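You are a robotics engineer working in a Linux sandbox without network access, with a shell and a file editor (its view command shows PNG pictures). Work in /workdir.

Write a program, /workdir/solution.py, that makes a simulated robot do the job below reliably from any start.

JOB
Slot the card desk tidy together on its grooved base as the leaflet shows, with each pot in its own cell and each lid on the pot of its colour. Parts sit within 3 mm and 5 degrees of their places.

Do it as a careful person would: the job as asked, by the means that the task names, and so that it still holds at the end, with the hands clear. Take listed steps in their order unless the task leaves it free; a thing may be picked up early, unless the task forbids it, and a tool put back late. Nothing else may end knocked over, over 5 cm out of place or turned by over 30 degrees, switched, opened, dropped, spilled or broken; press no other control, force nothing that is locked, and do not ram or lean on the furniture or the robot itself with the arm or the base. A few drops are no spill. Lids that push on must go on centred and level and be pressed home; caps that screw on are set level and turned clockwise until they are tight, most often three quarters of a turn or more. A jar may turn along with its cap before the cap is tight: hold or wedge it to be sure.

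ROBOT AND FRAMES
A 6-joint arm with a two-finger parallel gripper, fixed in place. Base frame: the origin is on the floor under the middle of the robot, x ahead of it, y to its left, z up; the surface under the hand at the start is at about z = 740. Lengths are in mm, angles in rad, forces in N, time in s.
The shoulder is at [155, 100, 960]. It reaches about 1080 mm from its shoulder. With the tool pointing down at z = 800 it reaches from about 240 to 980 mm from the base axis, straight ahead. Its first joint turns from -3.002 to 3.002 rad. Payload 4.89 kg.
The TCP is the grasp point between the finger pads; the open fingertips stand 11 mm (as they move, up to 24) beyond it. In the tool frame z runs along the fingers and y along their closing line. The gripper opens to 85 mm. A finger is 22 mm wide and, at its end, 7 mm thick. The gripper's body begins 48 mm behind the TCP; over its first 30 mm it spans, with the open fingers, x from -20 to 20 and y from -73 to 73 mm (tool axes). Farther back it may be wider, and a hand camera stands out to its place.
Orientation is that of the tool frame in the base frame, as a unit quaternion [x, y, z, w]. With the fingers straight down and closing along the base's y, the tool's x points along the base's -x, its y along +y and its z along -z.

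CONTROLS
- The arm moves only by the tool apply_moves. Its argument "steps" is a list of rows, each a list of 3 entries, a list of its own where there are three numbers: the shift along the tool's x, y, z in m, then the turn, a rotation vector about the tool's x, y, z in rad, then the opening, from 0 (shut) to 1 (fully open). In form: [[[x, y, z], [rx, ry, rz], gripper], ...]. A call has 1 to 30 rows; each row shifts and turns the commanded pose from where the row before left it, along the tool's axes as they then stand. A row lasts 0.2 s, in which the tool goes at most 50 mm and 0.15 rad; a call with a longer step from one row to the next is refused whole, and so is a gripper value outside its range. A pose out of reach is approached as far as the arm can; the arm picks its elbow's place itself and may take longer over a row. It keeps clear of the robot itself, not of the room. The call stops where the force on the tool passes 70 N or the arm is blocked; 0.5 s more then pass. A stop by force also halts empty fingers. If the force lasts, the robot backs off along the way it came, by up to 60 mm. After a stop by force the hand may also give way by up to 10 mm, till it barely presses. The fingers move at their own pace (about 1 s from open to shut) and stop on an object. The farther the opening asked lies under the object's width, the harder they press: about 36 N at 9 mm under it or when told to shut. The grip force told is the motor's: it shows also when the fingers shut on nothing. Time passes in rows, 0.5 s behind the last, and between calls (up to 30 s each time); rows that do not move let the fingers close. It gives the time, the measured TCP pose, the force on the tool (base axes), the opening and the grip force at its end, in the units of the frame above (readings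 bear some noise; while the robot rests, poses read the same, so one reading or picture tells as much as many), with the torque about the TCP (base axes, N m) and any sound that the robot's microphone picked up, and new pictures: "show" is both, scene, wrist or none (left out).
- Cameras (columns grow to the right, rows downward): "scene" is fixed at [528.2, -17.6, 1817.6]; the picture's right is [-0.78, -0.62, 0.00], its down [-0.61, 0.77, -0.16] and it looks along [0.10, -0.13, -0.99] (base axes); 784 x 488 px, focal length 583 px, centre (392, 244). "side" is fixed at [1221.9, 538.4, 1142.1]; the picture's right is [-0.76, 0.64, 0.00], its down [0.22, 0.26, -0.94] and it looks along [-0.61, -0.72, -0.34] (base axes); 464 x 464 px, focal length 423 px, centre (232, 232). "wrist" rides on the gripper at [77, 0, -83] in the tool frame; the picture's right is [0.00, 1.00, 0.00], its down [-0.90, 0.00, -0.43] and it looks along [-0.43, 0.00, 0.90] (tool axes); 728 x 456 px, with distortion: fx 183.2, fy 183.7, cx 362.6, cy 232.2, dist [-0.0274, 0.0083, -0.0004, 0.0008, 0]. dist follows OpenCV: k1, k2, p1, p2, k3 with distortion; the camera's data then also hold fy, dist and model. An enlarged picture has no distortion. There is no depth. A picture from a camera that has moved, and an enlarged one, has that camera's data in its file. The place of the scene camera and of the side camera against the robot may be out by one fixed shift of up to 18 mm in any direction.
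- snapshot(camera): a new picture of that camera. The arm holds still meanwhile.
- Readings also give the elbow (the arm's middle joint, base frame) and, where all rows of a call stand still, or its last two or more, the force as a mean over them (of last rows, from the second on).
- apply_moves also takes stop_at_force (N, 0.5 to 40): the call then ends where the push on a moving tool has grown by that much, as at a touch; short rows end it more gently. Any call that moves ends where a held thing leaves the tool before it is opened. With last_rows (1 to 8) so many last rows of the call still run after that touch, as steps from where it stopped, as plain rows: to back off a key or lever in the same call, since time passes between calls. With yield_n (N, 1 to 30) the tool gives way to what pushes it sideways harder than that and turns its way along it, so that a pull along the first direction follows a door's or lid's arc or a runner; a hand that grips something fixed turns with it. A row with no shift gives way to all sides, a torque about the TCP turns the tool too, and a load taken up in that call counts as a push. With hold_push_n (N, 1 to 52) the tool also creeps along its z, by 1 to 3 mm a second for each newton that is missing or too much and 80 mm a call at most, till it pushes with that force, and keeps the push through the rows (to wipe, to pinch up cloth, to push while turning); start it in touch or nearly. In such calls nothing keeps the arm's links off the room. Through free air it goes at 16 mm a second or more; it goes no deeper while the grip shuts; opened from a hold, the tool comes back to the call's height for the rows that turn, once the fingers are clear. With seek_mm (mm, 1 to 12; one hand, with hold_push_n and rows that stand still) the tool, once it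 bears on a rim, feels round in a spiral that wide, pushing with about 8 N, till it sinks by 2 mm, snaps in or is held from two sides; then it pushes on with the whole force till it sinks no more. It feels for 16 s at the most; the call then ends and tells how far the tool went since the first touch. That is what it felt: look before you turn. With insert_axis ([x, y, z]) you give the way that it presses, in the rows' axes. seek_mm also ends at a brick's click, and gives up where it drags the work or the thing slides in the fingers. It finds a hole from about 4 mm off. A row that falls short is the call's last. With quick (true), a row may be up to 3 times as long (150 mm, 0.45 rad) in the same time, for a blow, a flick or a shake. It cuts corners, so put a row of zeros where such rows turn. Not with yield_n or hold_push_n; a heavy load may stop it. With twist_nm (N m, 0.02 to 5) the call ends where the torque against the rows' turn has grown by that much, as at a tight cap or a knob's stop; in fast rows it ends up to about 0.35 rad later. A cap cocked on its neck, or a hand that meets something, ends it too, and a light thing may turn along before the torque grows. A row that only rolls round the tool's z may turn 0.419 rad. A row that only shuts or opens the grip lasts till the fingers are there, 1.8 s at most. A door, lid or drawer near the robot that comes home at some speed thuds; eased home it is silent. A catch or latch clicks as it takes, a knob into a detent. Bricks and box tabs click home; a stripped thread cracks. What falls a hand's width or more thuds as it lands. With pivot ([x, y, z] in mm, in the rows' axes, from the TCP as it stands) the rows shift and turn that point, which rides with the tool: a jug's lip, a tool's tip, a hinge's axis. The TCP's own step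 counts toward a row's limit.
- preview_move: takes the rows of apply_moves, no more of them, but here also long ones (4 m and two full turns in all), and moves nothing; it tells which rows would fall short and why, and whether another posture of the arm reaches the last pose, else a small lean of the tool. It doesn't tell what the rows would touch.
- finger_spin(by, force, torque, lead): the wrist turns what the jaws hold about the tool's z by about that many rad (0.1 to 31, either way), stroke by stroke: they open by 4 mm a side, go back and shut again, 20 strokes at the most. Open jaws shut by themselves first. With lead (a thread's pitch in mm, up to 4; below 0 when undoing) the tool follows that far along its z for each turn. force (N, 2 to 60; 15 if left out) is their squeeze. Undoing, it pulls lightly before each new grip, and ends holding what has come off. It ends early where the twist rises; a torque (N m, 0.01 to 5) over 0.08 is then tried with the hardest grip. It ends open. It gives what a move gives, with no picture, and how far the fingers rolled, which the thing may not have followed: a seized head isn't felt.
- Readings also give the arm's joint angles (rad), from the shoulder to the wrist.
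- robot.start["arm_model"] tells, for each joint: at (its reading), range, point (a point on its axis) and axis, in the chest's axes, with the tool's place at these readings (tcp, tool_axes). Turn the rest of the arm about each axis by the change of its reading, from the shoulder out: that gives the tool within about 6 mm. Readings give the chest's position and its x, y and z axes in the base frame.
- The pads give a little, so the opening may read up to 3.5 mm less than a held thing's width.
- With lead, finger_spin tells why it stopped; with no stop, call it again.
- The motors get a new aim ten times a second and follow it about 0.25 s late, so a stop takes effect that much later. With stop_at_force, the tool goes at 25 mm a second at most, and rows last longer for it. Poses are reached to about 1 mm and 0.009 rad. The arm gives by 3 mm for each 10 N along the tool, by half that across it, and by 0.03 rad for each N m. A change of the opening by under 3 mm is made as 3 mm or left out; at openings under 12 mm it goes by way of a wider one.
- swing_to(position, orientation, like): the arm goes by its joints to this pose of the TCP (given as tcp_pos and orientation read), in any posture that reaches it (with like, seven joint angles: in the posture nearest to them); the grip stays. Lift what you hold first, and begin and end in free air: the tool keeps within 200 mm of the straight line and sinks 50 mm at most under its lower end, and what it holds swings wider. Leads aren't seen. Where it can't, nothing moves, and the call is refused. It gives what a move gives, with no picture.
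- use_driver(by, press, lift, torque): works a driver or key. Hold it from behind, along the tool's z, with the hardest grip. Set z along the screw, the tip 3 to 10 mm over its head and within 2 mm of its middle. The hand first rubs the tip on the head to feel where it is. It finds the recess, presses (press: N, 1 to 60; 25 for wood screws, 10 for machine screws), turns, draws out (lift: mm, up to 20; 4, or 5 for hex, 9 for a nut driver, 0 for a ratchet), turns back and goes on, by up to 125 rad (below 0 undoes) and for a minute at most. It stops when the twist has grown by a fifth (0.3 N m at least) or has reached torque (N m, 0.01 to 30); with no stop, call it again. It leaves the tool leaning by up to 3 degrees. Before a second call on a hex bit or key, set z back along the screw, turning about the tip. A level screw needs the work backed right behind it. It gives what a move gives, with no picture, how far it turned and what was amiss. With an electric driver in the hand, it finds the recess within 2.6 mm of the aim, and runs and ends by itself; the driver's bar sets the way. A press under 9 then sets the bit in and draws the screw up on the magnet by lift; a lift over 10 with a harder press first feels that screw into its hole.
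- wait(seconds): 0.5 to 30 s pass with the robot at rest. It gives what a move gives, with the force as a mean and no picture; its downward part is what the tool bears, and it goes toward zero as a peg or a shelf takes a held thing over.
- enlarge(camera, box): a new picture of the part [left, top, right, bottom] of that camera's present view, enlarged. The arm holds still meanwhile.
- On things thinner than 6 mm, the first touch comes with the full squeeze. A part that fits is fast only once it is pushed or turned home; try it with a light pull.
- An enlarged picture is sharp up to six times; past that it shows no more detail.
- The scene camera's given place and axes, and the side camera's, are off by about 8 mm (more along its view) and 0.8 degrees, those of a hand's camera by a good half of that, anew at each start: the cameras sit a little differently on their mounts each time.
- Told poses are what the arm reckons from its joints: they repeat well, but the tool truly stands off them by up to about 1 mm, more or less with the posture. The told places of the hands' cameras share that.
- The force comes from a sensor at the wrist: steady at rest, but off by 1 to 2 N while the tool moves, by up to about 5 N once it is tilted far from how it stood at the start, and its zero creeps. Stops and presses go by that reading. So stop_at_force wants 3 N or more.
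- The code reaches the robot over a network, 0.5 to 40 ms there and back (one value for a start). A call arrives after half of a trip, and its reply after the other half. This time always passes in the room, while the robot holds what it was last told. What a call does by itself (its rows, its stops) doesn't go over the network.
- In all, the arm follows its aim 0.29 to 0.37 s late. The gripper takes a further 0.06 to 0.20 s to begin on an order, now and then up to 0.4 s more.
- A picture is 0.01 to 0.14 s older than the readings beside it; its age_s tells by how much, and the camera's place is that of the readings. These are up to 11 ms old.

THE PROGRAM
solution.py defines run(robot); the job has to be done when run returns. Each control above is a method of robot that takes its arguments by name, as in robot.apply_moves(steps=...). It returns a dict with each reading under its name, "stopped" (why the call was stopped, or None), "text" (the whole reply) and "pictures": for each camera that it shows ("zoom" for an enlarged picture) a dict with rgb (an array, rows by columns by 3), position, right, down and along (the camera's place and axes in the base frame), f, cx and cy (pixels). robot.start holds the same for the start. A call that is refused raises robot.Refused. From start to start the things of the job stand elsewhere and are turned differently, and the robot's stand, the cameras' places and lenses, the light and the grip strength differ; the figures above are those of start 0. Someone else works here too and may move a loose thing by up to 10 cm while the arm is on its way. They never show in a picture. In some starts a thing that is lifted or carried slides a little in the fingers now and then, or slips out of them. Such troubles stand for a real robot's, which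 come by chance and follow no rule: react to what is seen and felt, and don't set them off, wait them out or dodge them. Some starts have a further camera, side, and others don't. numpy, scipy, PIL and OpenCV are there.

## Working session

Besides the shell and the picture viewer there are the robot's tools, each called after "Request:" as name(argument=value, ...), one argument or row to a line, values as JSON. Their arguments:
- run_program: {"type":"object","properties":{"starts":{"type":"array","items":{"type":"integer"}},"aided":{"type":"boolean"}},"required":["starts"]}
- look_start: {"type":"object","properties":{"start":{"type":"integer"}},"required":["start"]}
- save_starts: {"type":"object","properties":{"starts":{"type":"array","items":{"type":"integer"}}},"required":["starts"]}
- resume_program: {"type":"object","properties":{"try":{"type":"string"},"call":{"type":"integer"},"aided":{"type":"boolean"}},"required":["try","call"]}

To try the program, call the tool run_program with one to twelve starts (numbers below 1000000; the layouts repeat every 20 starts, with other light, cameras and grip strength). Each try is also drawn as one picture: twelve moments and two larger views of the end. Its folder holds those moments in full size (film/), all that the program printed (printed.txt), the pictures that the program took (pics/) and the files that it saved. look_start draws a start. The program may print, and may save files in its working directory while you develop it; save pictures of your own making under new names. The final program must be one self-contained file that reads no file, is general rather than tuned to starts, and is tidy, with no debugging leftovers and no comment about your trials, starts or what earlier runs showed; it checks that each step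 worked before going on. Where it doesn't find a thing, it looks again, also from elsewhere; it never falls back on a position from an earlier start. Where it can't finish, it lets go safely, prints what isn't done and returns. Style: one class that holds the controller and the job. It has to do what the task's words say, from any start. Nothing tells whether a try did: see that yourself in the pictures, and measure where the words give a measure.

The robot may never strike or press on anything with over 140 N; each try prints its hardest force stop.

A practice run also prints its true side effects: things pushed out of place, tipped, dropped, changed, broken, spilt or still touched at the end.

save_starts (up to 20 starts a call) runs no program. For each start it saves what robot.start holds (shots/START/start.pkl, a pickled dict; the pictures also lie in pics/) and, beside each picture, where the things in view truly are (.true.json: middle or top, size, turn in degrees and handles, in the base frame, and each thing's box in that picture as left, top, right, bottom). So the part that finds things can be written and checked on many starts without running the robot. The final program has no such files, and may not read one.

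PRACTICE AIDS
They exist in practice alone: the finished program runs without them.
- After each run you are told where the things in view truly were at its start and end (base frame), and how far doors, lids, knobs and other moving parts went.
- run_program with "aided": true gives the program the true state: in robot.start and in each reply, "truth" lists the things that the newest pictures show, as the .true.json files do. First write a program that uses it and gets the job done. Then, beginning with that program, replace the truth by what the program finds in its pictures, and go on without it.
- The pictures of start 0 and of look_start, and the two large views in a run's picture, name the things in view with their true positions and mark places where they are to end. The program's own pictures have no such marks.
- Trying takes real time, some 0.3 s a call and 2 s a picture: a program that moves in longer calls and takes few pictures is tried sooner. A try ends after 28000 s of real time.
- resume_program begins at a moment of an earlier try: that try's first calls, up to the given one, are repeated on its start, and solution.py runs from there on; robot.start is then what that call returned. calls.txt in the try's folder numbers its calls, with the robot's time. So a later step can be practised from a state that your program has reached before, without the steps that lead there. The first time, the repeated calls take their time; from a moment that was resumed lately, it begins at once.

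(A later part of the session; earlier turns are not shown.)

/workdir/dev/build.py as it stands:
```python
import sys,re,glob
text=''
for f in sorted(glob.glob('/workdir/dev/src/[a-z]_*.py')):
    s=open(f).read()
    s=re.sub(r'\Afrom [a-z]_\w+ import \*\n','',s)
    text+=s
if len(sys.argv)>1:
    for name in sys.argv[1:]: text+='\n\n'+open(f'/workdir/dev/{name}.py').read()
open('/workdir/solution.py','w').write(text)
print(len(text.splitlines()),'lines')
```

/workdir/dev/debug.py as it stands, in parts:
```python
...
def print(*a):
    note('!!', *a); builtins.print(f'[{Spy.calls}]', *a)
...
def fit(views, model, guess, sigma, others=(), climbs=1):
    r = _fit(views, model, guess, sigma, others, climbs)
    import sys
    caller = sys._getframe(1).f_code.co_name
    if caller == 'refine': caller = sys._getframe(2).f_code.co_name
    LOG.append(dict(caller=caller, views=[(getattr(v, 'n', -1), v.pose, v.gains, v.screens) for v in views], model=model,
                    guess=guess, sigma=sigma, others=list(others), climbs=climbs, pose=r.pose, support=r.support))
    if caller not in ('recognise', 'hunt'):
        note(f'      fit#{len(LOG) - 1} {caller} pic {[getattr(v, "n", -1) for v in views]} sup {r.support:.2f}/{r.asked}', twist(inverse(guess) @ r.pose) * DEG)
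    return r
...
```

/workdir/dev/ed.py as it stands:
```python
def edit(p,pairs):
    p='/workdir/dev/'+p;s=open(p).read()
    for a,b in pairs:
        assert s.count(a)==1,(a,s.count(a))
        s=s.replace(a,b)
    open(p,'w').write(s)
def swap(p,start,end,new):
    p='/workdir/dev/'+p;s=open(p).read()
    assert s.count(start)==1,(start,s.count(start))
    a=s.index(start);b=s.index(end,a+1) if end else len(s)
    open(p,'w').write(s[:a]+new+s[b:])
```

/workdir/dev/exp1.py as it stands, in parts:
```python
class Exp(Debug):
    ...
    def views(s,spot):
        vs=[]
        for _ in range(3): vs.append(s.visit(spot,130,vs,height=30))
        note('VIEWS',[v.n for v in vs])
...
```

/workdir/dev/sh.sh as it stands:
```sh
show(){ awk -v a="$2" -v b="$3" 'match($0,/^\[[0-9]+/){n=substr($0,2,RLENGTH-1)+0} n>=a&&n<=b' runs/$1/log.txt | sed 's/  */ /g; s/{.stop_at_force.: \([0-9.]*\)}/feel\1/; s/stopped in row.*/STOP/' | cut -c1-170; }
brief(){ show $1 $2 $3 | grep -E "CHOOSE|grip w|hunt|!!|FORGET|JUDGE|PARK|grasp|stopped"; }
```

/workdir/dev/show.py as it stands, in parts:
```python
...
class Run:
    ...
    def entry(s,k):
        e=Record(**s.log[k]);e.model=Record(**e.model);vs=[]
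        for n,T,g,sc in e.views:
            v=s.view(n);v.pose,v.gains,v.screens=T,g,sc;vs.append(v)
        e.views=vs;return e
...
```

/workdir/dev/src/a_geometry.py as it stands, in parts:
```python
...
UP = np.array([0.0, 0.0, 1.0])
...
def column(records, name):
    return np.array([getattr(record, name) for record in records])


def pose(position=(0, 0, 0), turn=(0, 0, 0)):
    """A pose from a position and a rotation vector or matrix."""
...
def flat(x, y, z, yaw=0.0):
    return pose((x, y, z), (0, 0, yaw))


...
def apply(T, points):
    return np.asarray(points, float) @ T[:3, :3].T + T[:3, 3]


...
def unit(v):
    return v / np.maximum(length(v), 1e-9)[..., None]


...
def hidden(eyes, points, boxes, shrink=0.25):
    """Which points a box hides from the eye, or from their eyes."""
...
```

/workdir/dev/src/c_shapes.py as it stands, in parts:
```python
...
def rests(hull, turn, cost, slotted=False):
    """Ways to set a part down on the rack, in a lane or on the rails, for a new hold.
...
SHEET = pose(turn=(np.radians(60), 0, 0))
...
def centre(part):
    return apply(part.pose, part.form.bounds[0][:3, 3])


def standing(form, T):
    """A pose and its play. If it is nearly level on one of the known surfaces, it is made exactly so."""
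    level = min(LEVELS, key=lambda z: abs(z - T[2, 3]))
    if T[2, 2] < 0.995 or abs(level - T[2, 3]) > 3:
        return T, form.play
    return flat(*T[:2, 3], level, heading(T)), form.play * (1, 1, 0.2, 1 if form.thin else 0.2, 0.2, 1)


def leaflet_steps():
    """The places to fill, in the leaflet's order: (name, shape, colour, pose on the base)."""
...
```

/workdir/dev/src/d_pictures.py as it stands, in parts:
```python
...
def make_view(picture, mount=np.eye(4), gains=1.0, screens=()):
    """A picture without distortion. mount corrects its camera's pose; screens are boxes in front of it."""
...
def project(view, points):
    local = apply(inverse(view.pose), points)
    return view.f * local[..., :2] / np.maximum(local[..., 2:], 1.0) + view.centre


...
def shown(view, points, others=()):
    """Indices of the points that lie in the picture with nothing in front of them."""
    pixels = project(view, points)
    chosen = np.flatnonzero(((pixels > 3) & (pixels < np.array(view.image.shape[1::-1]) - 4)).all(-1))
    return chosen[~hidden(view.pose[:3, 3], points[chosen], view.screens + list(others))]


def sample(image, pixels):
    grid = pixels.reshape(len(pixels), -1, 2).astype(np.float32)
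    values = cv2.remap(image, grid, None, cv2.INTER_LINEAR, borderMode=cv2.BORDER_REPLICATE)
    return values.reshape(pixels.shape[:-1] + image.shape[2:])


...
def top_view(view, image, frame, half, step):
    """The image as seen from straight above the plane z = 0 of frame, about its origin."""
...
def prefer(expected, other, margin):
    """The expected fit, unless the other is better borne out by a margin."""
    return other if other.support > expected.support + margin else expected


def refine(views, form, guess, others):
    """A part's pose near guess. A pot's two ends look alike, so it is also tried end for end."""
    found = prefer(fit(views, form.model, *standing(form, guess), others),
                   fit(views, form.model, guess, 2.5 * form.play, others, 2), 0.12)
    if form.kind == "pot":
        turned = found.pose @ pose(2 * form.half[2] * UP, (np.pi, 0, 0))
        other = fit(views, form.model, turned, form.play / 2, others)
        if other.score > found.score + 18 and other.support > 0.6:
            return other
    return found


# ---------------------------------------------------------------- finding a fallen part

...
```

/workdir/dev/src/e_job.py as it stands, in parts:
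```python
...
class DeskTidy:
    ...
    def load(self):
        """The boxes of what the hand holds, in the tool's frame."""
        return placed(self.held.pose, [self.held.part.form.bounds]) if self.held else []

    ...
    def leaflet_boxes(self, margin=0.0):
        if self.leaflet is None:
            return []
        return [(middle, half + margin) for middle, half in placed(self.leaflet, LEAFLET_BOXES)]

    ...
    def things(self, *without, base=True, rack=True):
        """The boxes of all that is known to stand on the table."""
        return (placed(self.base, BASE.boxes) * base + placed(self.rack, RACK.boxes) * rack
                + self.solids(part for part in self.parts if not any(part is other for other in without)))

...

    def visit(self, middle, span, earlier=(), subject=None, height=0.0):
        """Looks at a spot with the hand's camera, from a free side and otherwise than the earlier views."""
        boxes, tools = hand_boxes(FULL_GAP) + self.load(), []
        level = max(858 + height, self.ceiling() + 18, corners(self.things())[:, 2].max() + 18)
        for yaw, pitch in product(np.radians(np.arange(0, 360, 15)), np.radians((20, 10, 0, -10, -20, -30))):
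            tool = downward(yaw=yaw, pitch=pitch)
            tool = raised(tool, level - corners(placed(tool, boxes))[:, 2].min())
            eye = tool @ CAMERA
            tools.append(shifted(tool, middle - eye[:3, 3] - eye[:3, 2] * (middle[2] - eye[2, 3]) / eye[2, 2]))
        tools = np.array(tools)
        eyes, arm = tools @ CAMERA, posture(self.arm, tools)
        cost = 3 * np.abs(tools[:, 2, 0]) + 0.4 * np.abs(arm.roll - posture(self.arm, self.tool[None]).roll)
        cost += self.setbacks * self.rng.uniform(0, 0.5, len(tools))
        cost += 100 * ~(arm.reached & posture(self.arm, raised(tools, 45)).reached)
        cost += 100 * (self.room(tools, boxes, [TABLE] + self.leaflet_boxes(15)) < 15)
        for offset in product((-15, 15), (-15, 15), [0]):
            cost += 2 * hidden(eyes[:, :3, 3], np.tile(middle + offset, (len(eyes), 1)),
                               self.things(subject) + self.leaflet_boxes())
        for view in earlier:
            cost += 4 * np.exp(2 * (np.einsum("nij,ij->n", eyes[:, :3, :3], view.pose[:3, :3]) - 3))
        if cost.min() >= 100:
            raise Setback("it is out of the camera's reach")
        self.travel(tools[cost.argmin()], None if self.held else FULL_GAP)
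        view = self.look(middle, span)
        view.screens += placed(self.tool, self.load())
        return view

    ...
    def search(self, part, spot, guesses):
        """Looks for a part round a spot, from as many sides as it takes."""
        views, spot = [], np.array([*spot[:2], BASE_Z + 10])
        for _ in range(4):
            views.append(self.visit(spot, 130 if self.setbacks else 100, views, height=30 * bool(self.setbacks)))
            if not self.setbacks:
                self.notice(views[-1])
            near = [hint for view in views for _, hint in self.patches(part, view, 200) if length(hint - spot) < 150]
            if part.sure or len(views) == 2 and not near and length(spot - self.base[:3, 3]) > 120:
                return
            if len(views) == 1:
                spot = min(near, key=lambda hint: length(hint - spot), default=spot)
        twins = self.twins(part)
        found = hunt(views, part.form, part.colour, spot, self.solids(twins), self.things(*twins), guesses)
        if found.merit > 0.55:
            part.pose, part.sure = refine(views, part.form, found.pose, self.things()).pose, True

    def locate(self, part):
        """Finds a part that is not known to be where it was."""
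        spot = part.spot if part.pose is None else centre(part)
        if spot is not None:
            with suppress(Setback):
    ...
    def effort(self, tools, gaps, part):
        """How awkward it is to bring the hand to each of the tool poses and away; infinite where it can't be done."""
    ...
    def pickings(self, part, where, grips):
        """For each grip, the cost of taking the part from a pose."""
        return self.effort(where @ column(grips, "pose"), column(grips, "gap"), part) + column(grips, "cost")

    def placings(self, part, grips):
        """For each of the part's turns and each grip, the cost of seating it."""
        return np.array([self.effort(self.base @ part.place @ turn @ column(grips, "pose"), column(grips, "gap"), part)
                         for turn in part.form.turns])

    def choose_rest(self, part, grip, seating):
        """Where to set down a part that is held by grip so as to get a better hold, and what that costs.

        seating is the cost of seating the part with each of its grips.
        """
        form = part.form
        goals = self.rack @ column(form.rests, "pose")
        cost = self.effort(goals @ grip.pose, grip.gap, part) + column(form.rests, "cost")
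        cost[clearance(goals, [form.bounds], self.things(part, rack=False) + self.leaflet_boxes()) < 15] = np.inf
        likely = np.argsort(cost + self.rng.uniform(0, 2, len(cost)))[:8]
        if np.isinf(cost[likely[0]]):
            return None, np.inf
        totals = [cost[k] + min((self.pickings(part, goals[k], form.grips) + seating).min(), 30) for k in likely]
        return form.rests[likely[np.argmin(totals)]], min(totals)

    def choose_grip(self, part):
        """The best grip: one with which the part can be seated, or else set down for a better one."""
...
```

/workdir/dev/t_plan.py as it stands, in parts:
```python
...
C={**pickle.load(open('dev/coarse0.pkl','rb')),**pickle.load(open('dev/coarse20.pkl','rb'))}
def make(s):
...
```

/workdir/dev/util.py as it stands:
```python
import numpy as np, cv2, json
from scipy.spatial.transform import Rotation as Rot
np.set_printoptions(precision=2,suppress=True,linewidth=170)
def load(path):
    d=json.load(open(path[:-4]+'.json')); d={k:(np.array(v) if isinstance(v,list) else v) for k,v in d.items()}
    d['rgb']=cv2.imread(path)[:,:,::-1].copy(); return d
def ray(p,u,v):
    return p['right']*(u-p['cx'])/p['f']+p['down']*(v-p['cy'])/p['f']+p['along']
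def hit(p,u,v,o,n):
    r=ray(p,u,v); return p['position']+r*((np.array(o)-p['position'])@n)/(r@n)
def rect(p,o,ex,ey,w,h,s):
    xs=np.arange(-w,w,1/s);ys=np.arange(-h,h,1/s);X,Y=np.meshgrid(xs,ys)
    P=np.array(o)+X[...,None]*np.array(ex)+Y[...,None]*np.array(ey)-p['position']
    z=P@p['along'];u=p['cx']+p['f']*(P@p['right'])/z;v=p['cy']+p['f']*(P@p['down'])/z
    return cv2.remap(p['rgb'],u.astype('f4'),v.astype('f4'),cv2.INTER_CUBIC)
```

```bash
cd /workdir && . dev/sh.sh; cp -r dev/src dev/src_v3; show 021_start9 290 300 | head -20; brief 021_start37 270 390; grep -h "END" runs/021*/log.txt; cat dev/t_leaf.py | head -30
```

```text
[293 t515 c56] JUDGE green pot True [-0.84 1.23 0.21 0.17 0.05 0.06] base [ 486.16 -495.22 -169.74]
[293 t515 c56] CHOOSE yellow pot at [ -2.22 -535.69 773.16] up [ 0. -0.08 1. ] yaw 67
[293 t515 c57] grip w 3.0 [-21. -3.77 66.09] z [-0. 0.42 -0.91] x [-0. -0.91 -0.42] tilt 21
 fit#168 measure pic [296] sup 0.58/188 [ 2.05 -4.02 -0.39 -2.39 -0.14 -0.77]
 fit#169 measure pic [296] sup 0.94/188 [ 1.86 -7.57 1.03 -9.84 0.19 -0.53]
 fit#170 measure pic [296] sup 0.99/132 [-0.03 -0.01 0.02 0.22 0.13 0.14]
!! yellow pot: it has shifted
[296 t522 c57] CHOOSE yellow pot at [ 0.91 -534.89 773.97] up [ 0. -0.25 0.97] yaw 66
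[296 t522 c58] grip w 3.0 [-21. -7.73 65.73] z [ 0. 0.71 -0.71] x [-0. 0.71 0.71] tilt 31
 fit#171 measure pic [300] sup 0.98/146 [-0.37 0.3 0.26 -0.25 0.25 0.42]
 fit#172 measure pic [300] sup 0.99/144 [-0.39 0.3 0.27 -0.24 0.27 0.44]
 fit#173 measure pic [300] sup 1.00/91 [ 0.02 -0.07 0.23 -0.07 -0.02 -0. ]
[272 t458 c51] JUDGE orange pot True [-0.05 0.81 0.11 0.16 0.22 -0.02] base [ 719. -178.53 -138.03]
[272 t458 c51] CHOOSE teal pot at [ 344.93 -320.1 762.79] up [-1. -0. 0.] yaw -79
[272 t458 c51] grip w 3.0 [-7.73 21. 99.73] z [ 0.71 0. -0.71] x [-0.71 0. -0.71] tilt 45
!! teal pot: it has shifted
[275 t466 c52] CHOOSE teal pot at [ 345.36 -319.79 762.69] up [-1. 0.01 -0. ] yaw -134
[275 t466 c58] grip w 45.0 [-14.58 0. 72. ] z [ 1. -0. -0.] x [0. 0. 1.] tilt 0
[282 t485 c58] grasp [ 0.53 0.06 0.22 -0. 0.22 0.1 ] gap 45.1 16.3 F [0.1, 0.2, 0.7]
[283 t486 c58] PARK
[289 t501 c61] stopped STOP
!! teal pot: it needs another hold
[294 t509 c62] FORGET teal pot [904.91 11.96 785.72] 
 hunt#197 pics [297, 299, 301, 306] teal pot merit 0.94 sup 0.94/819 at [904.73 12.04 784.89] up [0. 1. 0.01]
[306 t532 c71] CHOOSE teal pot at [904.69 11.98 784.86] up [-0. 1. 0.01] yaw 42
[306 t532 c82] grip w 45.0 [ 0. 14.58 72. ] z [-0. -1. 0.] x [ 0. -0. -1.] tilt 0
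[312 t563 c82] grasp [-0.65 0.11 0.52 0.2 -0.1 0.31] gap 45.6 17.7 F [-0.4, 0.0, 0.4]
[313 t564 c82] PARK
[319 t582 c85] stopped STOP
!! teal pot: it needs another hold
[324 t587 c85] FORGET teal pot [881.57 37.88 784.42] 
 hunt#232 pics [328, 330, 332, 336] teal pot merit 0.94 sup 0.94/949 at [880.8 37.72 784.83] up [ 0. 1. -0.]
[336 t609 c96] CHOOSE teal pot at [880.82 37.7 784.83] up [0. 1. 0.] yaw 42
[336 t609 c106] grip w 45.0 [ 0. 14.58 72. ] z [-0. -1. -0.] x [ 0. -0. 1.] tilt 0
[342 t637 c106] grasp [-0.53 0.01 0.76 -0. -0.43 -0.05] gap 45.1 17.6 F [-0.8, 0.9, 0.5]
[343 t638 c106] PARK
[349 t656 c109] stopped STOP
!! teal pot: it needs another hold
[354 t663 c109] FORGET teal pot [904.09 12.34 785.01] 
 hunt#257 pics [357, 359, 363, 365] teal pot merit 0.90 sup 0.90/861 at [903.89 12.32 784.77] up [ 0. -1. -0.]
[365 t681 c119] CHOOSE teal pot at [903.89 12.33 784.78] up [ 0. -1. -0.] yaw 42
[365 t681 c120] grip w 3.0 [21. -7.73 99.73] z [ 0. 0.71 -0.71] x [-0. -0.71 -0.71] tilt 45
[372 t707 c120] grasp [ 0.01 0.06 0.41 -0.1 0.08 0.39] gap 2.8 26.2 F [-1.4, 1.5, 0.6]
[387 t736 c122] JUDGE teal pot True [ 0.05 -0.84 0.24 -0.26 0.02 0.13] base [ 719.63 -178.83 -137.99]
[387 t736 c122] CHOOSE green pot at [ 540.98 -311.87 777.65] up [-0.01 -0. 1. ] yaw 41
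[387 t736 c123] grip w 3.0 [21. -0. 69.43] z [ 0. -0. -1.] x [0. 1. 0.] tilt 0
[478 t816 c62] END real 792 base [ 673.83 -163.97  757.93   -0.     -0.   -131.62]
[477 t830 c64] END real 802 base [ 478.82 -492.34  757.97    0.      0.    174.77]
[572 t1050 c140] END real 1058 base [ 718.27 -178.98  758.03   -0.     -0.   -138.  ]
[468 t795 c62] END real 744 base [ 670.53 -141.73  757.98   -0.     -0.   -130.07]
[453 t775 c65] END real 760 base [ 670.47 -135.29  758.04   -0.     -0.   -138.66]
[477 t833 c81] END real 832 base [ 486.34 -495.95  758.02   -0.     -0.   -169.74]
import sys;sys.path.insert(0,'dev')
from util import *
from scipy.optimize import least_squares
for s in (1,3,5,6,2,11,12,13,14,15):
    p=load(f'shots/{s}/pics/000_scene.png')
    im=cv2.GaussianBlur(p['rgb'],(0,0),.8).astype(float)
    m=((im.min(2)>150)&(im.min(2)/im.max(2)>.8)).astype('u1')
    m=cv2.morphologyEx(m,cv2.MORPH_CLOSE,np.ones((5,5)))
    t=json.load(open(f'shots/{s}/pics/000_scene.true.json'))['things'];b=[x for x in t if x['name']=='grooved base']
    if not b: continue
    b=b[0];y=np.radians(b['yaw']);X=np.array(b['centre'])+np.array([-np.sin(y),np.cos(y),0])*260+[0,0,60]
    q=X-p['position'];u=p['cx']+p['f']*(q@p['right'])/(q@p['along']);v=p['cy']+p['f']*(q@p['down'])/(q@p['along'])
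    cs,_=cv2.findContours(m,cv2.RETR_EXTERNAL,cv2.CHAIN_APPROX_NONE)
    c=max([c for c in cs if cv2.contourArea(c)>3000],key=lambda c:cv2.pointPolygonTest(c,(u,v),True))
    ap=cv2.approxPolyDP(cv2.convexHull(c),3,True)[:,0]
    P=np.array([hit(p,a+.5,c+.5,(0,0,740),np.array([0,0,1.])) for a,c in ap])-b['centre']
    R=np.array([[np.cos(y),np.sin(y)],[-np.sin(y),np.cos(y)]])
    print(s,ap.tolist(),(P[:,:2]@R.T).round().tolist())
    if len(ap)==4:
        L=P[:,:2]@R.T;o=np.argsort(L[:,1]);lo=o[:2][np.argsort(L[o[:2],0])];hi=o[2:][np.argsort(L[o[2:],0])]
        def res(x):
            e=np.array([np.cos(x[2]),np.sin(x[2]),0]);n=np.array([-e[1],e[0],0]);O=np.array([x[0],x[1],742])
            C=np.array([O-e*x[3]/2,O+e*x[3]/2,O-e*x[3]/2+n*x[4]+[0,0,x[5]],O+e*x[3]/2+n*x[4]+[0,0,x[5]]])-p['position']
            z=C@p['along'];return (np.c_[p['cx']+p['f']*(C@p['right'])/z,p['cy']+p['f']*(C@p['down'])/z]-ap[np.r_[lo,hi]]-.5).ravel()
        r=least_squares(res,[X[0],X[1],y,350,100,200]);print('   ',r.x[3:],R@(r.x[:2]-b['centre'][:2]),np.degrees(r.x[2]-y).round(),r.fun)
```

```bash
cd /workdir && grep -h JUDGE runs/021*/log.txt | sed 's/.*JUDGE //; s/ base.*//; s/\[/ /; s/\]//' | python3 -c "
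import sys,numpy as np,collections
d=collections.defaultdict(list)
for l in sys.stdin:
    w=l.split(); k='long' if 'long' in w else 'short' if 'short' in w else w[1]
    d[k+w[-7]].append([float(x) for x in w[-6:]])
np.set_printoptions(precision=2,suppress=True)
for k,v in d.items(): v=np.array(v);print(k,len(v),'mean',v.mean(0),'max',np.abs(v).max(0))
"; grep -h "fit#" runs/021*/log.txt | python3 -c "
import sys,re,numpy as np,collections
d=collections.defaultdict(list)
for l in sys.stdin:
    m=re.search(r'fit#\d+ (\w+) pic .* sup ([\d.]+)/(\d+)',l); d[m[1]].append((float(m[2]),int(m[3])))
for k,v in d.items(): v=np.array(v);print(k,len(v),np.percentile(v[:,0],[0,2,10,50]).round(2),np.percentile(v[:,1],[0,10,50]))
"; show 021_start21 10 22
```

```text
longTrue 18 mean [-0.02  0.06  0.13 -0.33  0.   -0.03] max [0.72 0.73 0.97 1.56 0.05 0.3 ]
shortTrue 24 mean [ 0.36  0.01  0.03 -0.15 -0.   -0.09] max [0.92 0.82 0.09 0.88 0.01 0.5 ]
potTrue 48 mean [-0.22  0.03  0.11  0.08  0.09  0.05] max [1.22 1.52 0.33 0.49 0.39 0.65]
lidTrue 48 mean [-0.16  0.22  0.2   0.1   0.08 -0.09] max [1.39 1.93 1.57 0.96 0.92 0.94]
calibrate 36 [0.96 0.97 0.98 0.99] [556.  563.5 600.5]
track 270 [0.45 0.67 0.73 0.85] [ 84. 171. 454.]
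measure 583 [0.58 0.76 0.83 0.95] [ 59.  93. 147.]
check_hold 168 [0.54 0.58 0.72 0.86] [ 63.  77. 106.]
socket 102 [0.   0.   0.83 0.9 ] [  0.   72.1 316.5]
search 16 [0.85 0.86 0.89 0.92] [581. 601. 783.]bash: show: command not found
```

```bash
cd /workdir && cat dev/t_plan.py | head -40; cat > dev/t_rest.py <<'E'
from show import *
import os;os.chdir('/workdir')
from t_plan import make
R=Run('21_37');j=make(17);j.base,j.rack,j.leaflet=R.d['base'],R.d['rack'],R.d['leaflet']
for p in j.parts[:9]: p.pose=j.base@p.place;p.seated=True
p=j.parts[9];f=p.form;j.setbacks=1
p.pose=R.entry(197).pose
g=j.choose_grip(p);print(g.width,g.pose[:3,3])
seat=j.placings(p,f.grips).min(0)
goals=j.rack@column(f.rests,'pose')
cost=j.effort(goals@g.pose,g.gap,p)+column(f.rests,'cost')
import collections;d=collections.defaultdict(list)
for k in np.flatnonzero(np.isfinite(cost)):
    z=goals[k][:3,2];d[round(np.degrees(np.arctan2(z[1],z[0])))].append((cost[k],(j.pickings(p,goals[k],f.grips)+seat).min()))
for y in sorted(d): v=np.array(d[y]);print(y,len(v),v.min(0).round(1),np.isfinite(v[:,1]).sum())
E
cd dev && python3 t_rest.py
```

```text
import sys,time,pickle,json;sys.path.insert(0,'dev/src')
from e_job import *
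np.set_printoptions(precision=1,suppress=True,linewidth=170)
C={**pickle.load(open('dev/coarse0.pkl','rb')),**pickle.load(open('dev/coarse20.pkl','rb'))}
def make(s):
    st=pickle.load(open(f'shots/{s}/start.pkl','rb'))
    j=DeskTidy(Record(start=st,Refused=ZeroDivisionError));b,r,l=C[s]
    t=json.load(open(f'shots/{s}/pics/000_scene.true.json'))['things']
    B=[x for x in t if x['name']=='grooved base'][0]
    off=pose(np.array(B['centre'][:2]+[0])-b.pose[:3,3]*[1,1,0])
    j.base,j.rack,j.leaflet=off@b.pose,off@r.pose,off@l.pose
    for y,form in zip(LANES,RACKED):
        next(p for p in j.parts if p.form is form and p.pose is None).pose=j.rack@flat(0,y,0)
    for x in t:
        for p in j.parts:
            if p.name==x['name'].replace('card ',''):
                p.pose=flat(*x['centre'],np.radians(x['yaw']))@inverse(p.form.bounds[0])
    return j
if __name__=='__main__':
  for s in range(int(sys.argv[1]),int(sys.argv[2])):
    j=make(s);out=[];t0=time.time()
    for p in j.parts:
        if p.pose is not None:
            try:
                g=j.choose_grip(p);H=g.pose[None]
                out.append(f"{p.name[:5]}:{g.cost:.0f}/{j.effort(p.pose@H,g.gap,j.things())[0]:.0f}/{j.placings(p,H,g.gap).min():.0f}")
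            except Setback as e: out.append(p.name+' NONE')
        p.pose=j.base@p.place;p.seated=True
    print(s,' '.join(out),round(time.time()-t0,1),flush=True)
45.0 [ 0.  14.6 72. ]
-167 16 [8.2 4.4] 16
-137 15 [8.3 4.2] 15
-107 14 [8.4 4.3] 14
-77 12 [8.1 4.4] 5
-47 11 [8.2 inf] 0
-17 10 [8.4 inf] 0
13 10 [8.4 inf] 0
43 11 [8.1 inf] 0
73 12 [8.1 4.9] 1
103 14 [8.1 4.3] 14
133 15 [8.1 4.2] 15
163 9 [10.5  4.7] 9
```

```bash
cd /workdir/dev && python3 - <<'E'
from show import *
R=Run('21_37')
for k,e in enumerate(R.log):
    if e['caller'] in('hunt','search') and 180<k<265 and e['support']>.8: print(k,e['caller'],round(e['support'],2),e['pose'][:3,2].round(2),end=' | ')
E
python3 show.py 21_37 4 0.45 p297 p299 p301 p306 p328 p330 p332 p336
```

```text
190 hunt 0.89 [-0.67  0.74 -0.  ] | 192 hunt 0.94 [ 0.67 -0.74  0.01] | 193 hunt 0.89 [-0.67  0.74  0.  ] | 194 hunt 0.9 [-0.67  0.74 -0.  ] | 197 hunt 0.94 [ 0.67 -0.74  0.01] | 198 hunt 0.93 [ 0.67 -0.74  0.01] | 200 hunt 0.89 [-0.67  0.74 -0.  ] | 202 hunt 0.94 [ 0.67 -0.74  0.01] | 203 hunt 0.89 [-0.67  0.74 -0.  ] | 204 hunt 0.9 [ 0.67 -0.74  0.01] | 206 search 0.94 [ 0.67 -0.74  0.01] | 207 search 0.94 [ 0.67 -0.74  0.01] | 208 search 0.89 [-0.67  0.74 -0.  ] | 219 hunt 0.86 [-0.67  0.74  0.  ] | 221 hunt 0.93 [ 0.67 -0.74  0.  ] | 222 hunt 0.93 [ 0.67 -0.74  0.  ] | 224 hunt 0.88 [-0.67  0.74  0.  ] | 226 hunt 0.93 [ 0.67 -0.74  0.  ] | 228 hunt 0.85 [-0.67  0.74  0.  ] | 229 hunt 0.87 [-0.67  0.74  0.  ] | 232 hunt 0.94 [ 0.67 -0.74 -0.  ] | 234 hunt 0.87 [-0.67  0.74  0.01] | 235 search 0.93 [ 0.67 -0.74  0.  ] | 236 search 0.93 [ 0.67 -0.74  0.  ] | 237 search 0.85 [-0.67  0.74  0.  ] | 248 hunt 0.89 [-0.67  0.74 -0.  ] | 251 hunt 0.9 [ 0.67 -0.74  0.01] | 252 hunt 0.89 [ 0.67 -0.74  0.01] | 253 hunt 0.89 [-0.67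  0.74 -0.  ] | 257 hunt 0.9 [-0.67  0.74 -0.  ] | 258 hunt 0.89 [-0.67  0.74 -0.  ] | 263 hunt 0.89 [-0.67  0.74 -0.  ] | 264 search 0.9 [-0.67  0.74 -0.  ] | 
```

View /workdir/pics/a.png

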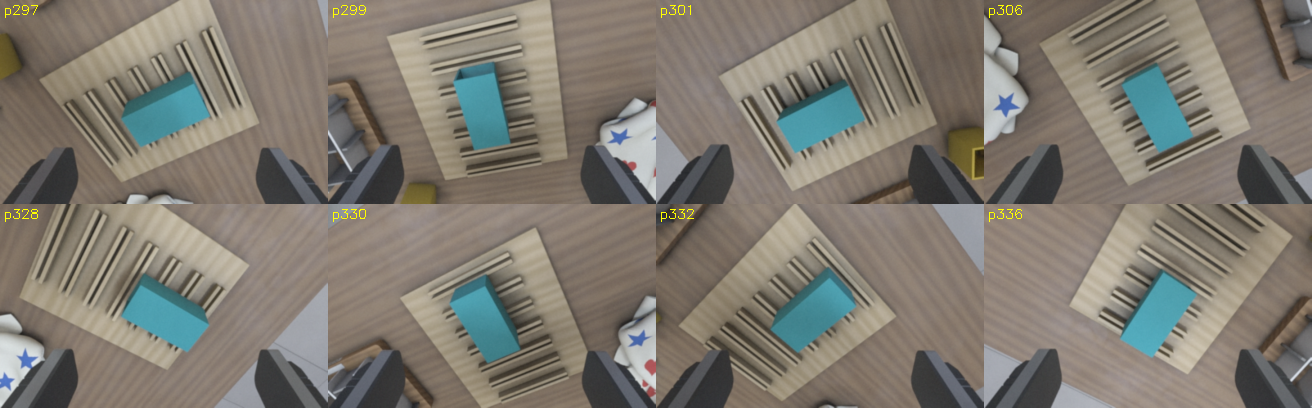

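```bash
cd /workdir/dev && cat > t_mouth.py <<'E'
from show import *
forms={len(f.model.points):f for n,f,c,_ in leaflet_steps()}
G=np.array(list(product(np.linspace(-20.5,20.5,9),repeat=2)))
def rough(v,f,T,others):
    out=[]
    for z,s in((2*f.half[2],1),(0,-1)):
        P=apply(T,np.insert(G,2,z,axis=1));c=s*unit(v.pose[:3,3]-P.mean(0))@T[:3,2]
        P=P[shown(v,P,others)]
        if c>0.12 and len(P)>50:
            L=np.log(sample(v.image,project(v,P)).mean(1)+5);out.append(f"{'M' if s>0 else 'c'}{c:.2f}:{np.subtract(*np.percentile(L,[90,10])):.2f}")
    return ' '.join(out) or '-'
up=[]
for run in sys.argv[1:]:
    R=Run(run)
    for k,e in enumerate(R.log):
        if not(e['caller'] in('measure','search') and e['climbs']==2 or e['caller']=='hunt' and run.startswith('16') and e['support']>.96): continue
        f=forms.get(len(e['model']['points']))
        if f is None or f.kind!='pot': continue
        e=R.entry(k);r=[rough(v,f,e.pose,e.others) for v in e.views]
        if e.pose[2,2]>.8: up+=[float(x.split(':')[1]) for x in r if x!='-']
        else: print(run,k,e.caller,e.pose[:3,2].round(1),r)
print(np.percentile(up,[0,2,10,50]).round(2),len(up))
E
python3 t_mouth.py 21_37 16_17 16_16 21_21 21_8 16_6
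```

```text
21_37 80 search [ 0.7 -0.7  0. ] ['c0.17:0.17', '-', '-', '-']
21_37 178 measure [ 0.7 -0.7  0. ] ['M0.29:0.34']
21_37 181 measure [-0.7  0.7 -0. ] ['M0.34:0.98']
21_37 207 search [ 0.7 -0.7  0. ] ['-', 'c0.28:0.37', '-', '-']
21_37 210 measure [ 0.7 -0.7  0. ] ['-']
21_37 236 search [ 0.7 -0.7  0. ] ['-', 'c0.26:0.21', 'c0.16:0.17', '-']
21_37 239 measure [ 0.7 -0.7 -0. ] ['M0.35:0.76']
21_37 265 search [-0.7  0.7 -0. ] ['-', 'M0.29:0.28', '-', '-']
21_37 268 measure [-0.7  0.7 -0. ] ['M0.28:0.29']
16_17 53 hunt [ 0.7 -0.7  0. ] ['-', '-', 'c0.15:0.23', '-']
16_17 57 hunt [ 0.7 -0.7  0. ] ['-', '-', 'c0.15:0.23', '-']
16_17 58 hunt [ 0.7 -0.7  0. ] ['-', '-', 'c0.15:0.24', '-']
16_17 66 hunt [ 0.7 -0.7  0. ] ['-', '-', 'c0.15:0.23', '-']
16_17 151 measure [ 0.7 -0.7  0. ] ['M0.29:0.32']
16_17 169 measure [-0.7  0.7 -0. ] ['M0.35:1.07']
16_17 190 measure [-0.7  0.7 -0. ] ['M0.28:0.32']
16_16 33 hunt [ 0.4 -0.9  0. ] ['c0.15:0.23', '-', '-', '-']
16_16 35 hunt [ 0.4 -0.9  0. ] ['c0.15:0.23', '-', '-', '-']
16_16 44 hunt [ 0.4 -0.9  0. ] ['c0.15:0.23', '-', '-', '-']
16_16 46 hunt [ 0.4 -0.9 -0. ] ['c0.15:0.24', '-', '-', '-']
16_16 145 measure [ 0.4 -0.9  0. ] ['c0.37:0.19']
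16_16 166 measure [ 0.1 -1.  -0. ] ['M0.95:1.37']
16_6 352 hunt [ 0. -0. -1.] ['c0.74:1.48', 'c0.84:1.58', 'c0.79:1.52', 'c0.74:1.50']
16_6 355 hunt [ 0. -0. -1.] ['c0.74:1.48', 'c0.84:1.58', 'c0.79:1.52', 'c0.74:1.50']
16_6 357 hunt [ 0. -0. -1.] ['c0.74:1.48', 'c0.84:1.58', 'c0.79:1.52', 'c0.74:1.50']
16_6 361 hunt [ 0. -0. -1.] ['c0.74:1.48', 'c0.84:1.58', 'c0.79:1.52', 'c0.74:1.50']
[1.1  1.12 1.2  1.38] 132
```

```bash
cd /workdir/dev && cat > /tmp/p3.py <<'E'
import sys;sys.path.insert(0,'/workdir/dev')
from ed import *
swap('src/d_pictures.py','def refine(','# ---------------------------------------------------------------- finding a fallen','''def right_way_round(views, form, found, others):
    """A pot's two ends look alike. But seen from the front, its mouth is shaded inside and its bottom is even."""
    turned = fit(views, form.model, found.pose @ pose(2 * form.half[2] * UP, (np.pi, 0, 0)), form.play / 2, others)
    mouth = [(x, y, 2 * form.half[2]) for x, y in product(np.linspace(-20, 20, 9), repeat=2)]
    for view, (near, far) in product(views, permutations((found, turned))):
        face = apply(near.pose, mouth)
        seen = face[shown(view, face, others)]
        if len(seen) > 50 and unit(view.pose[:3, 3] - face.mean(0)) @ near.pose[:3, 2] > 0.55:
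            dark, light = np.percentile(sample(view.image, project(view, seen)).mean(1) + 5, (10, 90))
            return near if light > 1.7 * dark else far
    return turned if turned.score > found.score + 18 * len(views) and turned.support > 0.6 else found


def refine(views, form, guess, others):
    """A part's pose near guess."""
    found = prefer(fit(views, form.model, *standing(form, guess), others),
                   fit(views, form.model, guess, 2.5 * form.play, others, 2), 0.12)
    return right_way_round(views, form, found, others) if form.kind == "pot" else found


''')
edit('src/e_job.py',[
('''    def visit(self, middle, span, earlier=(), subject=None, height=0.0):
        """Looks at a spot with the hand's camera, from a free side and otherwise than the earlier views."""
''','''    def visit(self, middle, span, earlier=(), height=0.0, axis=np.zeros(3)):
        """Looks at a spot with the hand's camera: from a free side, unlike the earlier views, best along axis."""
'''),
('''        cost += self.setbacks * self.rng.uniform(0, 0.5, len(tools))
''','''        cost += self.setbacks * self.rng.uniform(0, 0.5, len(tools)) - 12 * np.abs(eyes[:, :3, 2] @ axis)
'''),
('''        for offset in product((-15, 15), (-15, 15), [0]):
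            cost += 2 * hidden(eyes[:, :3, 3], np.tile(middle + offset, (len(eyes), 1)),
                               self.things(subject) + self.leaflet_boxes())
''','''        others = self.things(*(part for part in self.parts if not part.sure)) + self.leaflet_boxes()
        for offset in product((-15, 15), (-15, 15), [0]):
            cost += 2 * hidden(eyes[:, :3, 3], np.tile(middle + offset, (len(eyes), 1)), others)
'''),
('''        if found.merit > 0.55:
            part.pose, part.sure = refine(views, part.form, found.pose, self.things()).pose, True
''','''        if found.merit > 0.55:
            part.pose, part.spot = found.pose, None
            if part.form.kind == "pot" and abs(part.pose[2, 2]) < 0.7:
                with suppress(Setback):
                    views.insert(0, self.visit(centre(part), 90, axis=part.pose[:3, 2]))
            part.pose, part.sure = refine(views, part.form, part.pose, self.things(part)).pose, True
'''),
('''        likely = np.argsort(cost + self.rng.uniform(0, 2, len(cost)))[:8]
        if np.isinf(cost[likely[0]]):
            return None, np.inf
        totals = [cost[k] + min((self.pickings(part, goals[k], form.grips) + seating).min(), 30) for k in likely]
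        return form.rests[likely[np.argmin(totals)]], min(totals)
''','''        grips = [grip for grip, dear in zip(form.grips, seating) if dear < np.inf] or form.grips[:1]
        seating, best, least = seating[seating < np.inf] if len(grips) > 1 else seating.min(), None, np.inf
        for rank, k in enumerate(np.argsort(cost + self.rng.uniform(0, 2, len(cost)))):
            if least <= cost[k] + rank:
                break
            total = cost[k] + min((self.pickings(part, goals[k], grips) + seating).min(), 30)
            if total < least:
                best, least = form.rests[k], total
        return best, least
'''),
])
edit('src/e_job.py',[('''        grips = [grip for grip, dear in zip(form.grips, seating) if dear < np.inf] or form.grips[:1]
        seating, best, least = seating[seating < np.inf] if len(grips) > 1 else seating.min(), None, np.inf
''','''        good, best, least = np.flatnonzero(seating <= seating.min() + 15), None, np.inf
'''),
('''min((self.pickings(part, goals[k], grips) + seating).min(), 30)''','''min((self.pickings(part, goals[k], [form.grips[i] for i in good]) + seating[good]).min(), 30)''')])
edit('debug.py',[("if caller == 'refine': caller = sys._getframe(2).f_code.co_name","if caller == 'refine': caller = sys._getframe(2).f_code.co_name\n    if caller == 'right_way_round': caller = 'flip'")])
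E
python3 /tmp/p3.py; sed -n '/def choose_rest/,/def choose_grip/p' src/e_job.py; cd ..; python3 - <<'E'
import sys,glob,pickle,json;sys.path[:0]=['/workdir/dev/src','/workdir/dev']
from t_plan import *
ims=[]
for s in range(20):
    st=pickle.load(open(f'shots/{s}/start.pkl','rb'));v=make_view(st['pictures']['scene']);v.image=st['pictures']['scene']['rgb'].astype('f4')
    l=C[s][2].pose@SHEET@flat(0,148,0)
    im=top_view(v,v.image,l,160,1.4)[::-1][50:270]
    ims.append(np.nan_to_num(im).clip(0,255).astype('u1'))
cv2.imwrite('pics/a.png',np.vstack([np.hstack(ims[k:k+4]) for k in range(0,20,4)])[:,:,::-1])
E
```

```text
    def choose_rest(self, part, grip, seating):
        """Where to set down a part that is held by grip so as to get a better hold, and what that costs.

        seating is the cost of seating the part with each of its grips.
        """
        form = part.form
        goals = self.rack @ column(form.rests, "pose")
        cost = self.effort(goals @ grip.pose, grip.gap, part) + column(form.rests, "cost")
        cost[clearance(goals, [form.bounds], self.things(part, rack=False) + self.leaflet_boxes()) < 15] = np.inf
        good, best, least = np.flatnonzero(seating <= seating.min() + 15), None, np.inf
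        for rank, k in enumerate(np.argsort(cost + self.rng.uniform(0, 2, len(cost)))):
            if least <= cost[k] + rank:
                break
            total = cost[k] + min((self.pickings(part, goals[k], [form.grips[i] for i in good]) + seating[good]).min(), 30)
            if total < least:
                best, least = form.rests[k], total
        return best, least

    def choose_grip(self, part):
```

View /workdir/pics/a.png

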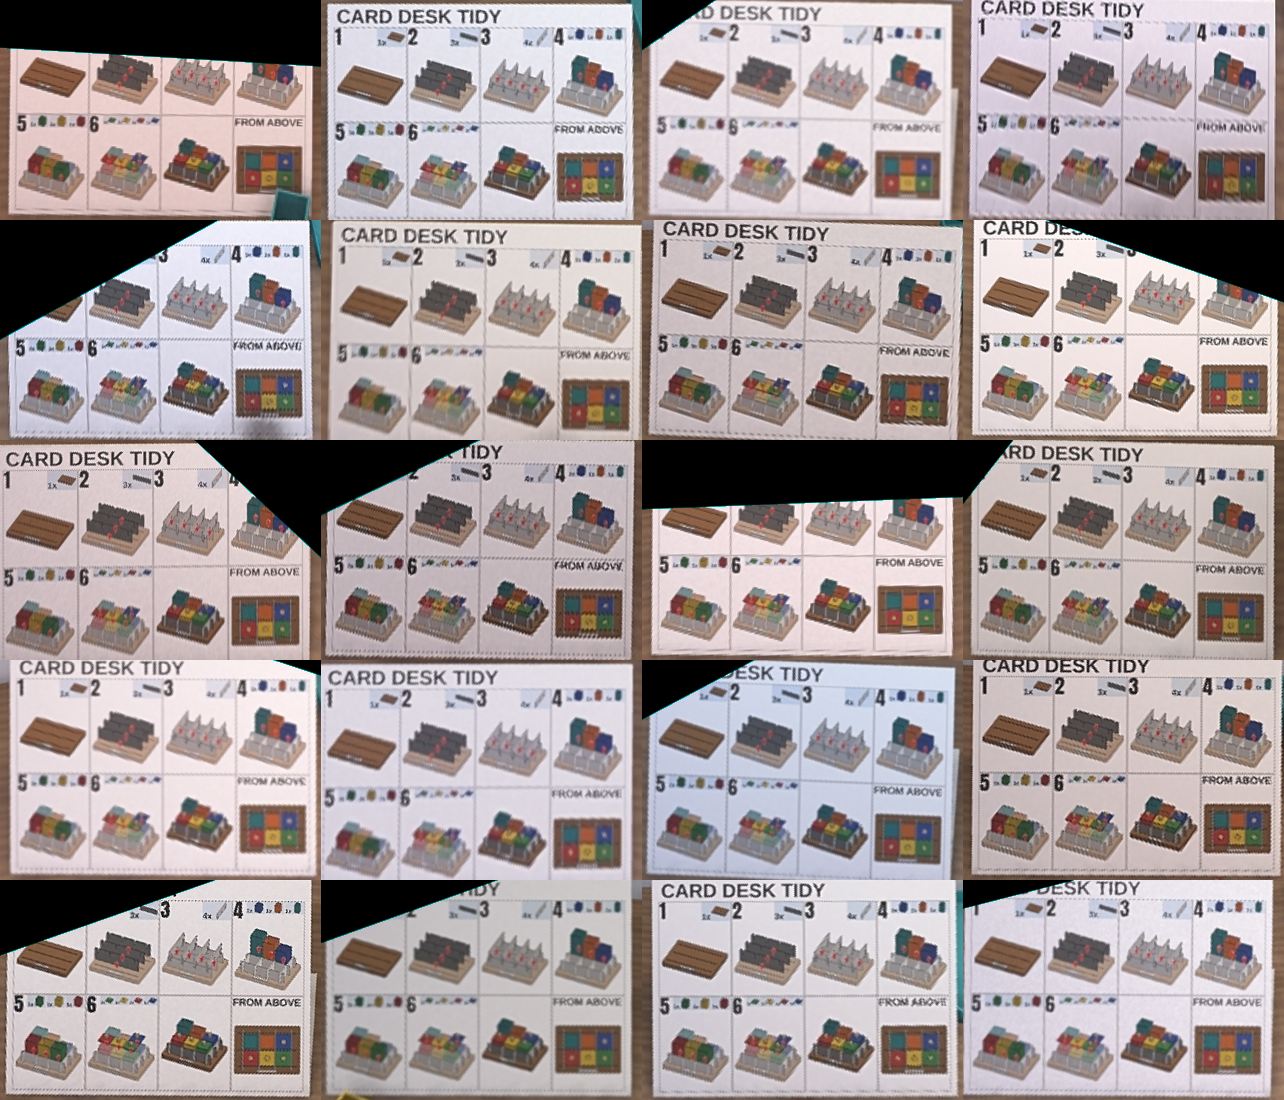

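```bash
cd /workdir/dev && python3 - <<'E'
from ed import *
edit('src/e_job.py',[('''        good, best, least = np.flatnonzero(seating <= seating.min() + 15), None, np.inf
''','''        good = np.flatnonzero(seating <= seating.min() + 15)
        grips, best, least = [form.grips[k] for k in good], None, np.inf
'''),('goals[k], [form.grips[i] for i in good])','goals[k], grips)')])
E
cd .. && python3 dev/t_dry.py 16 18 | cut -c1-400 && python3 dev/build.py debug
```

```text
16 back:0/0 midd:0/0 fron:0/0 shor:0/0 shor:0/0 shor:0/0 shor:0/0 blue:0/0 oran:0/0 teal:6w45/0 park(up=[-1.  0.  0.]) !teal pot: it needs another hold teal:3/45 yell:0/0 red :0/0 yell:0/0 red :0/0 blue:0/0 2313 50.7
17 back:0/0 midd:0/0 fron:1/10 shor:0/0 shor:0/0 shor:0/0 shor:0/0 blue:0/0 oran:0/0 teal:3/45 yell:0/0 red :0/0 yell:0/0 red :0/0 blue:0/0 2043 36.3
1717 lines
```

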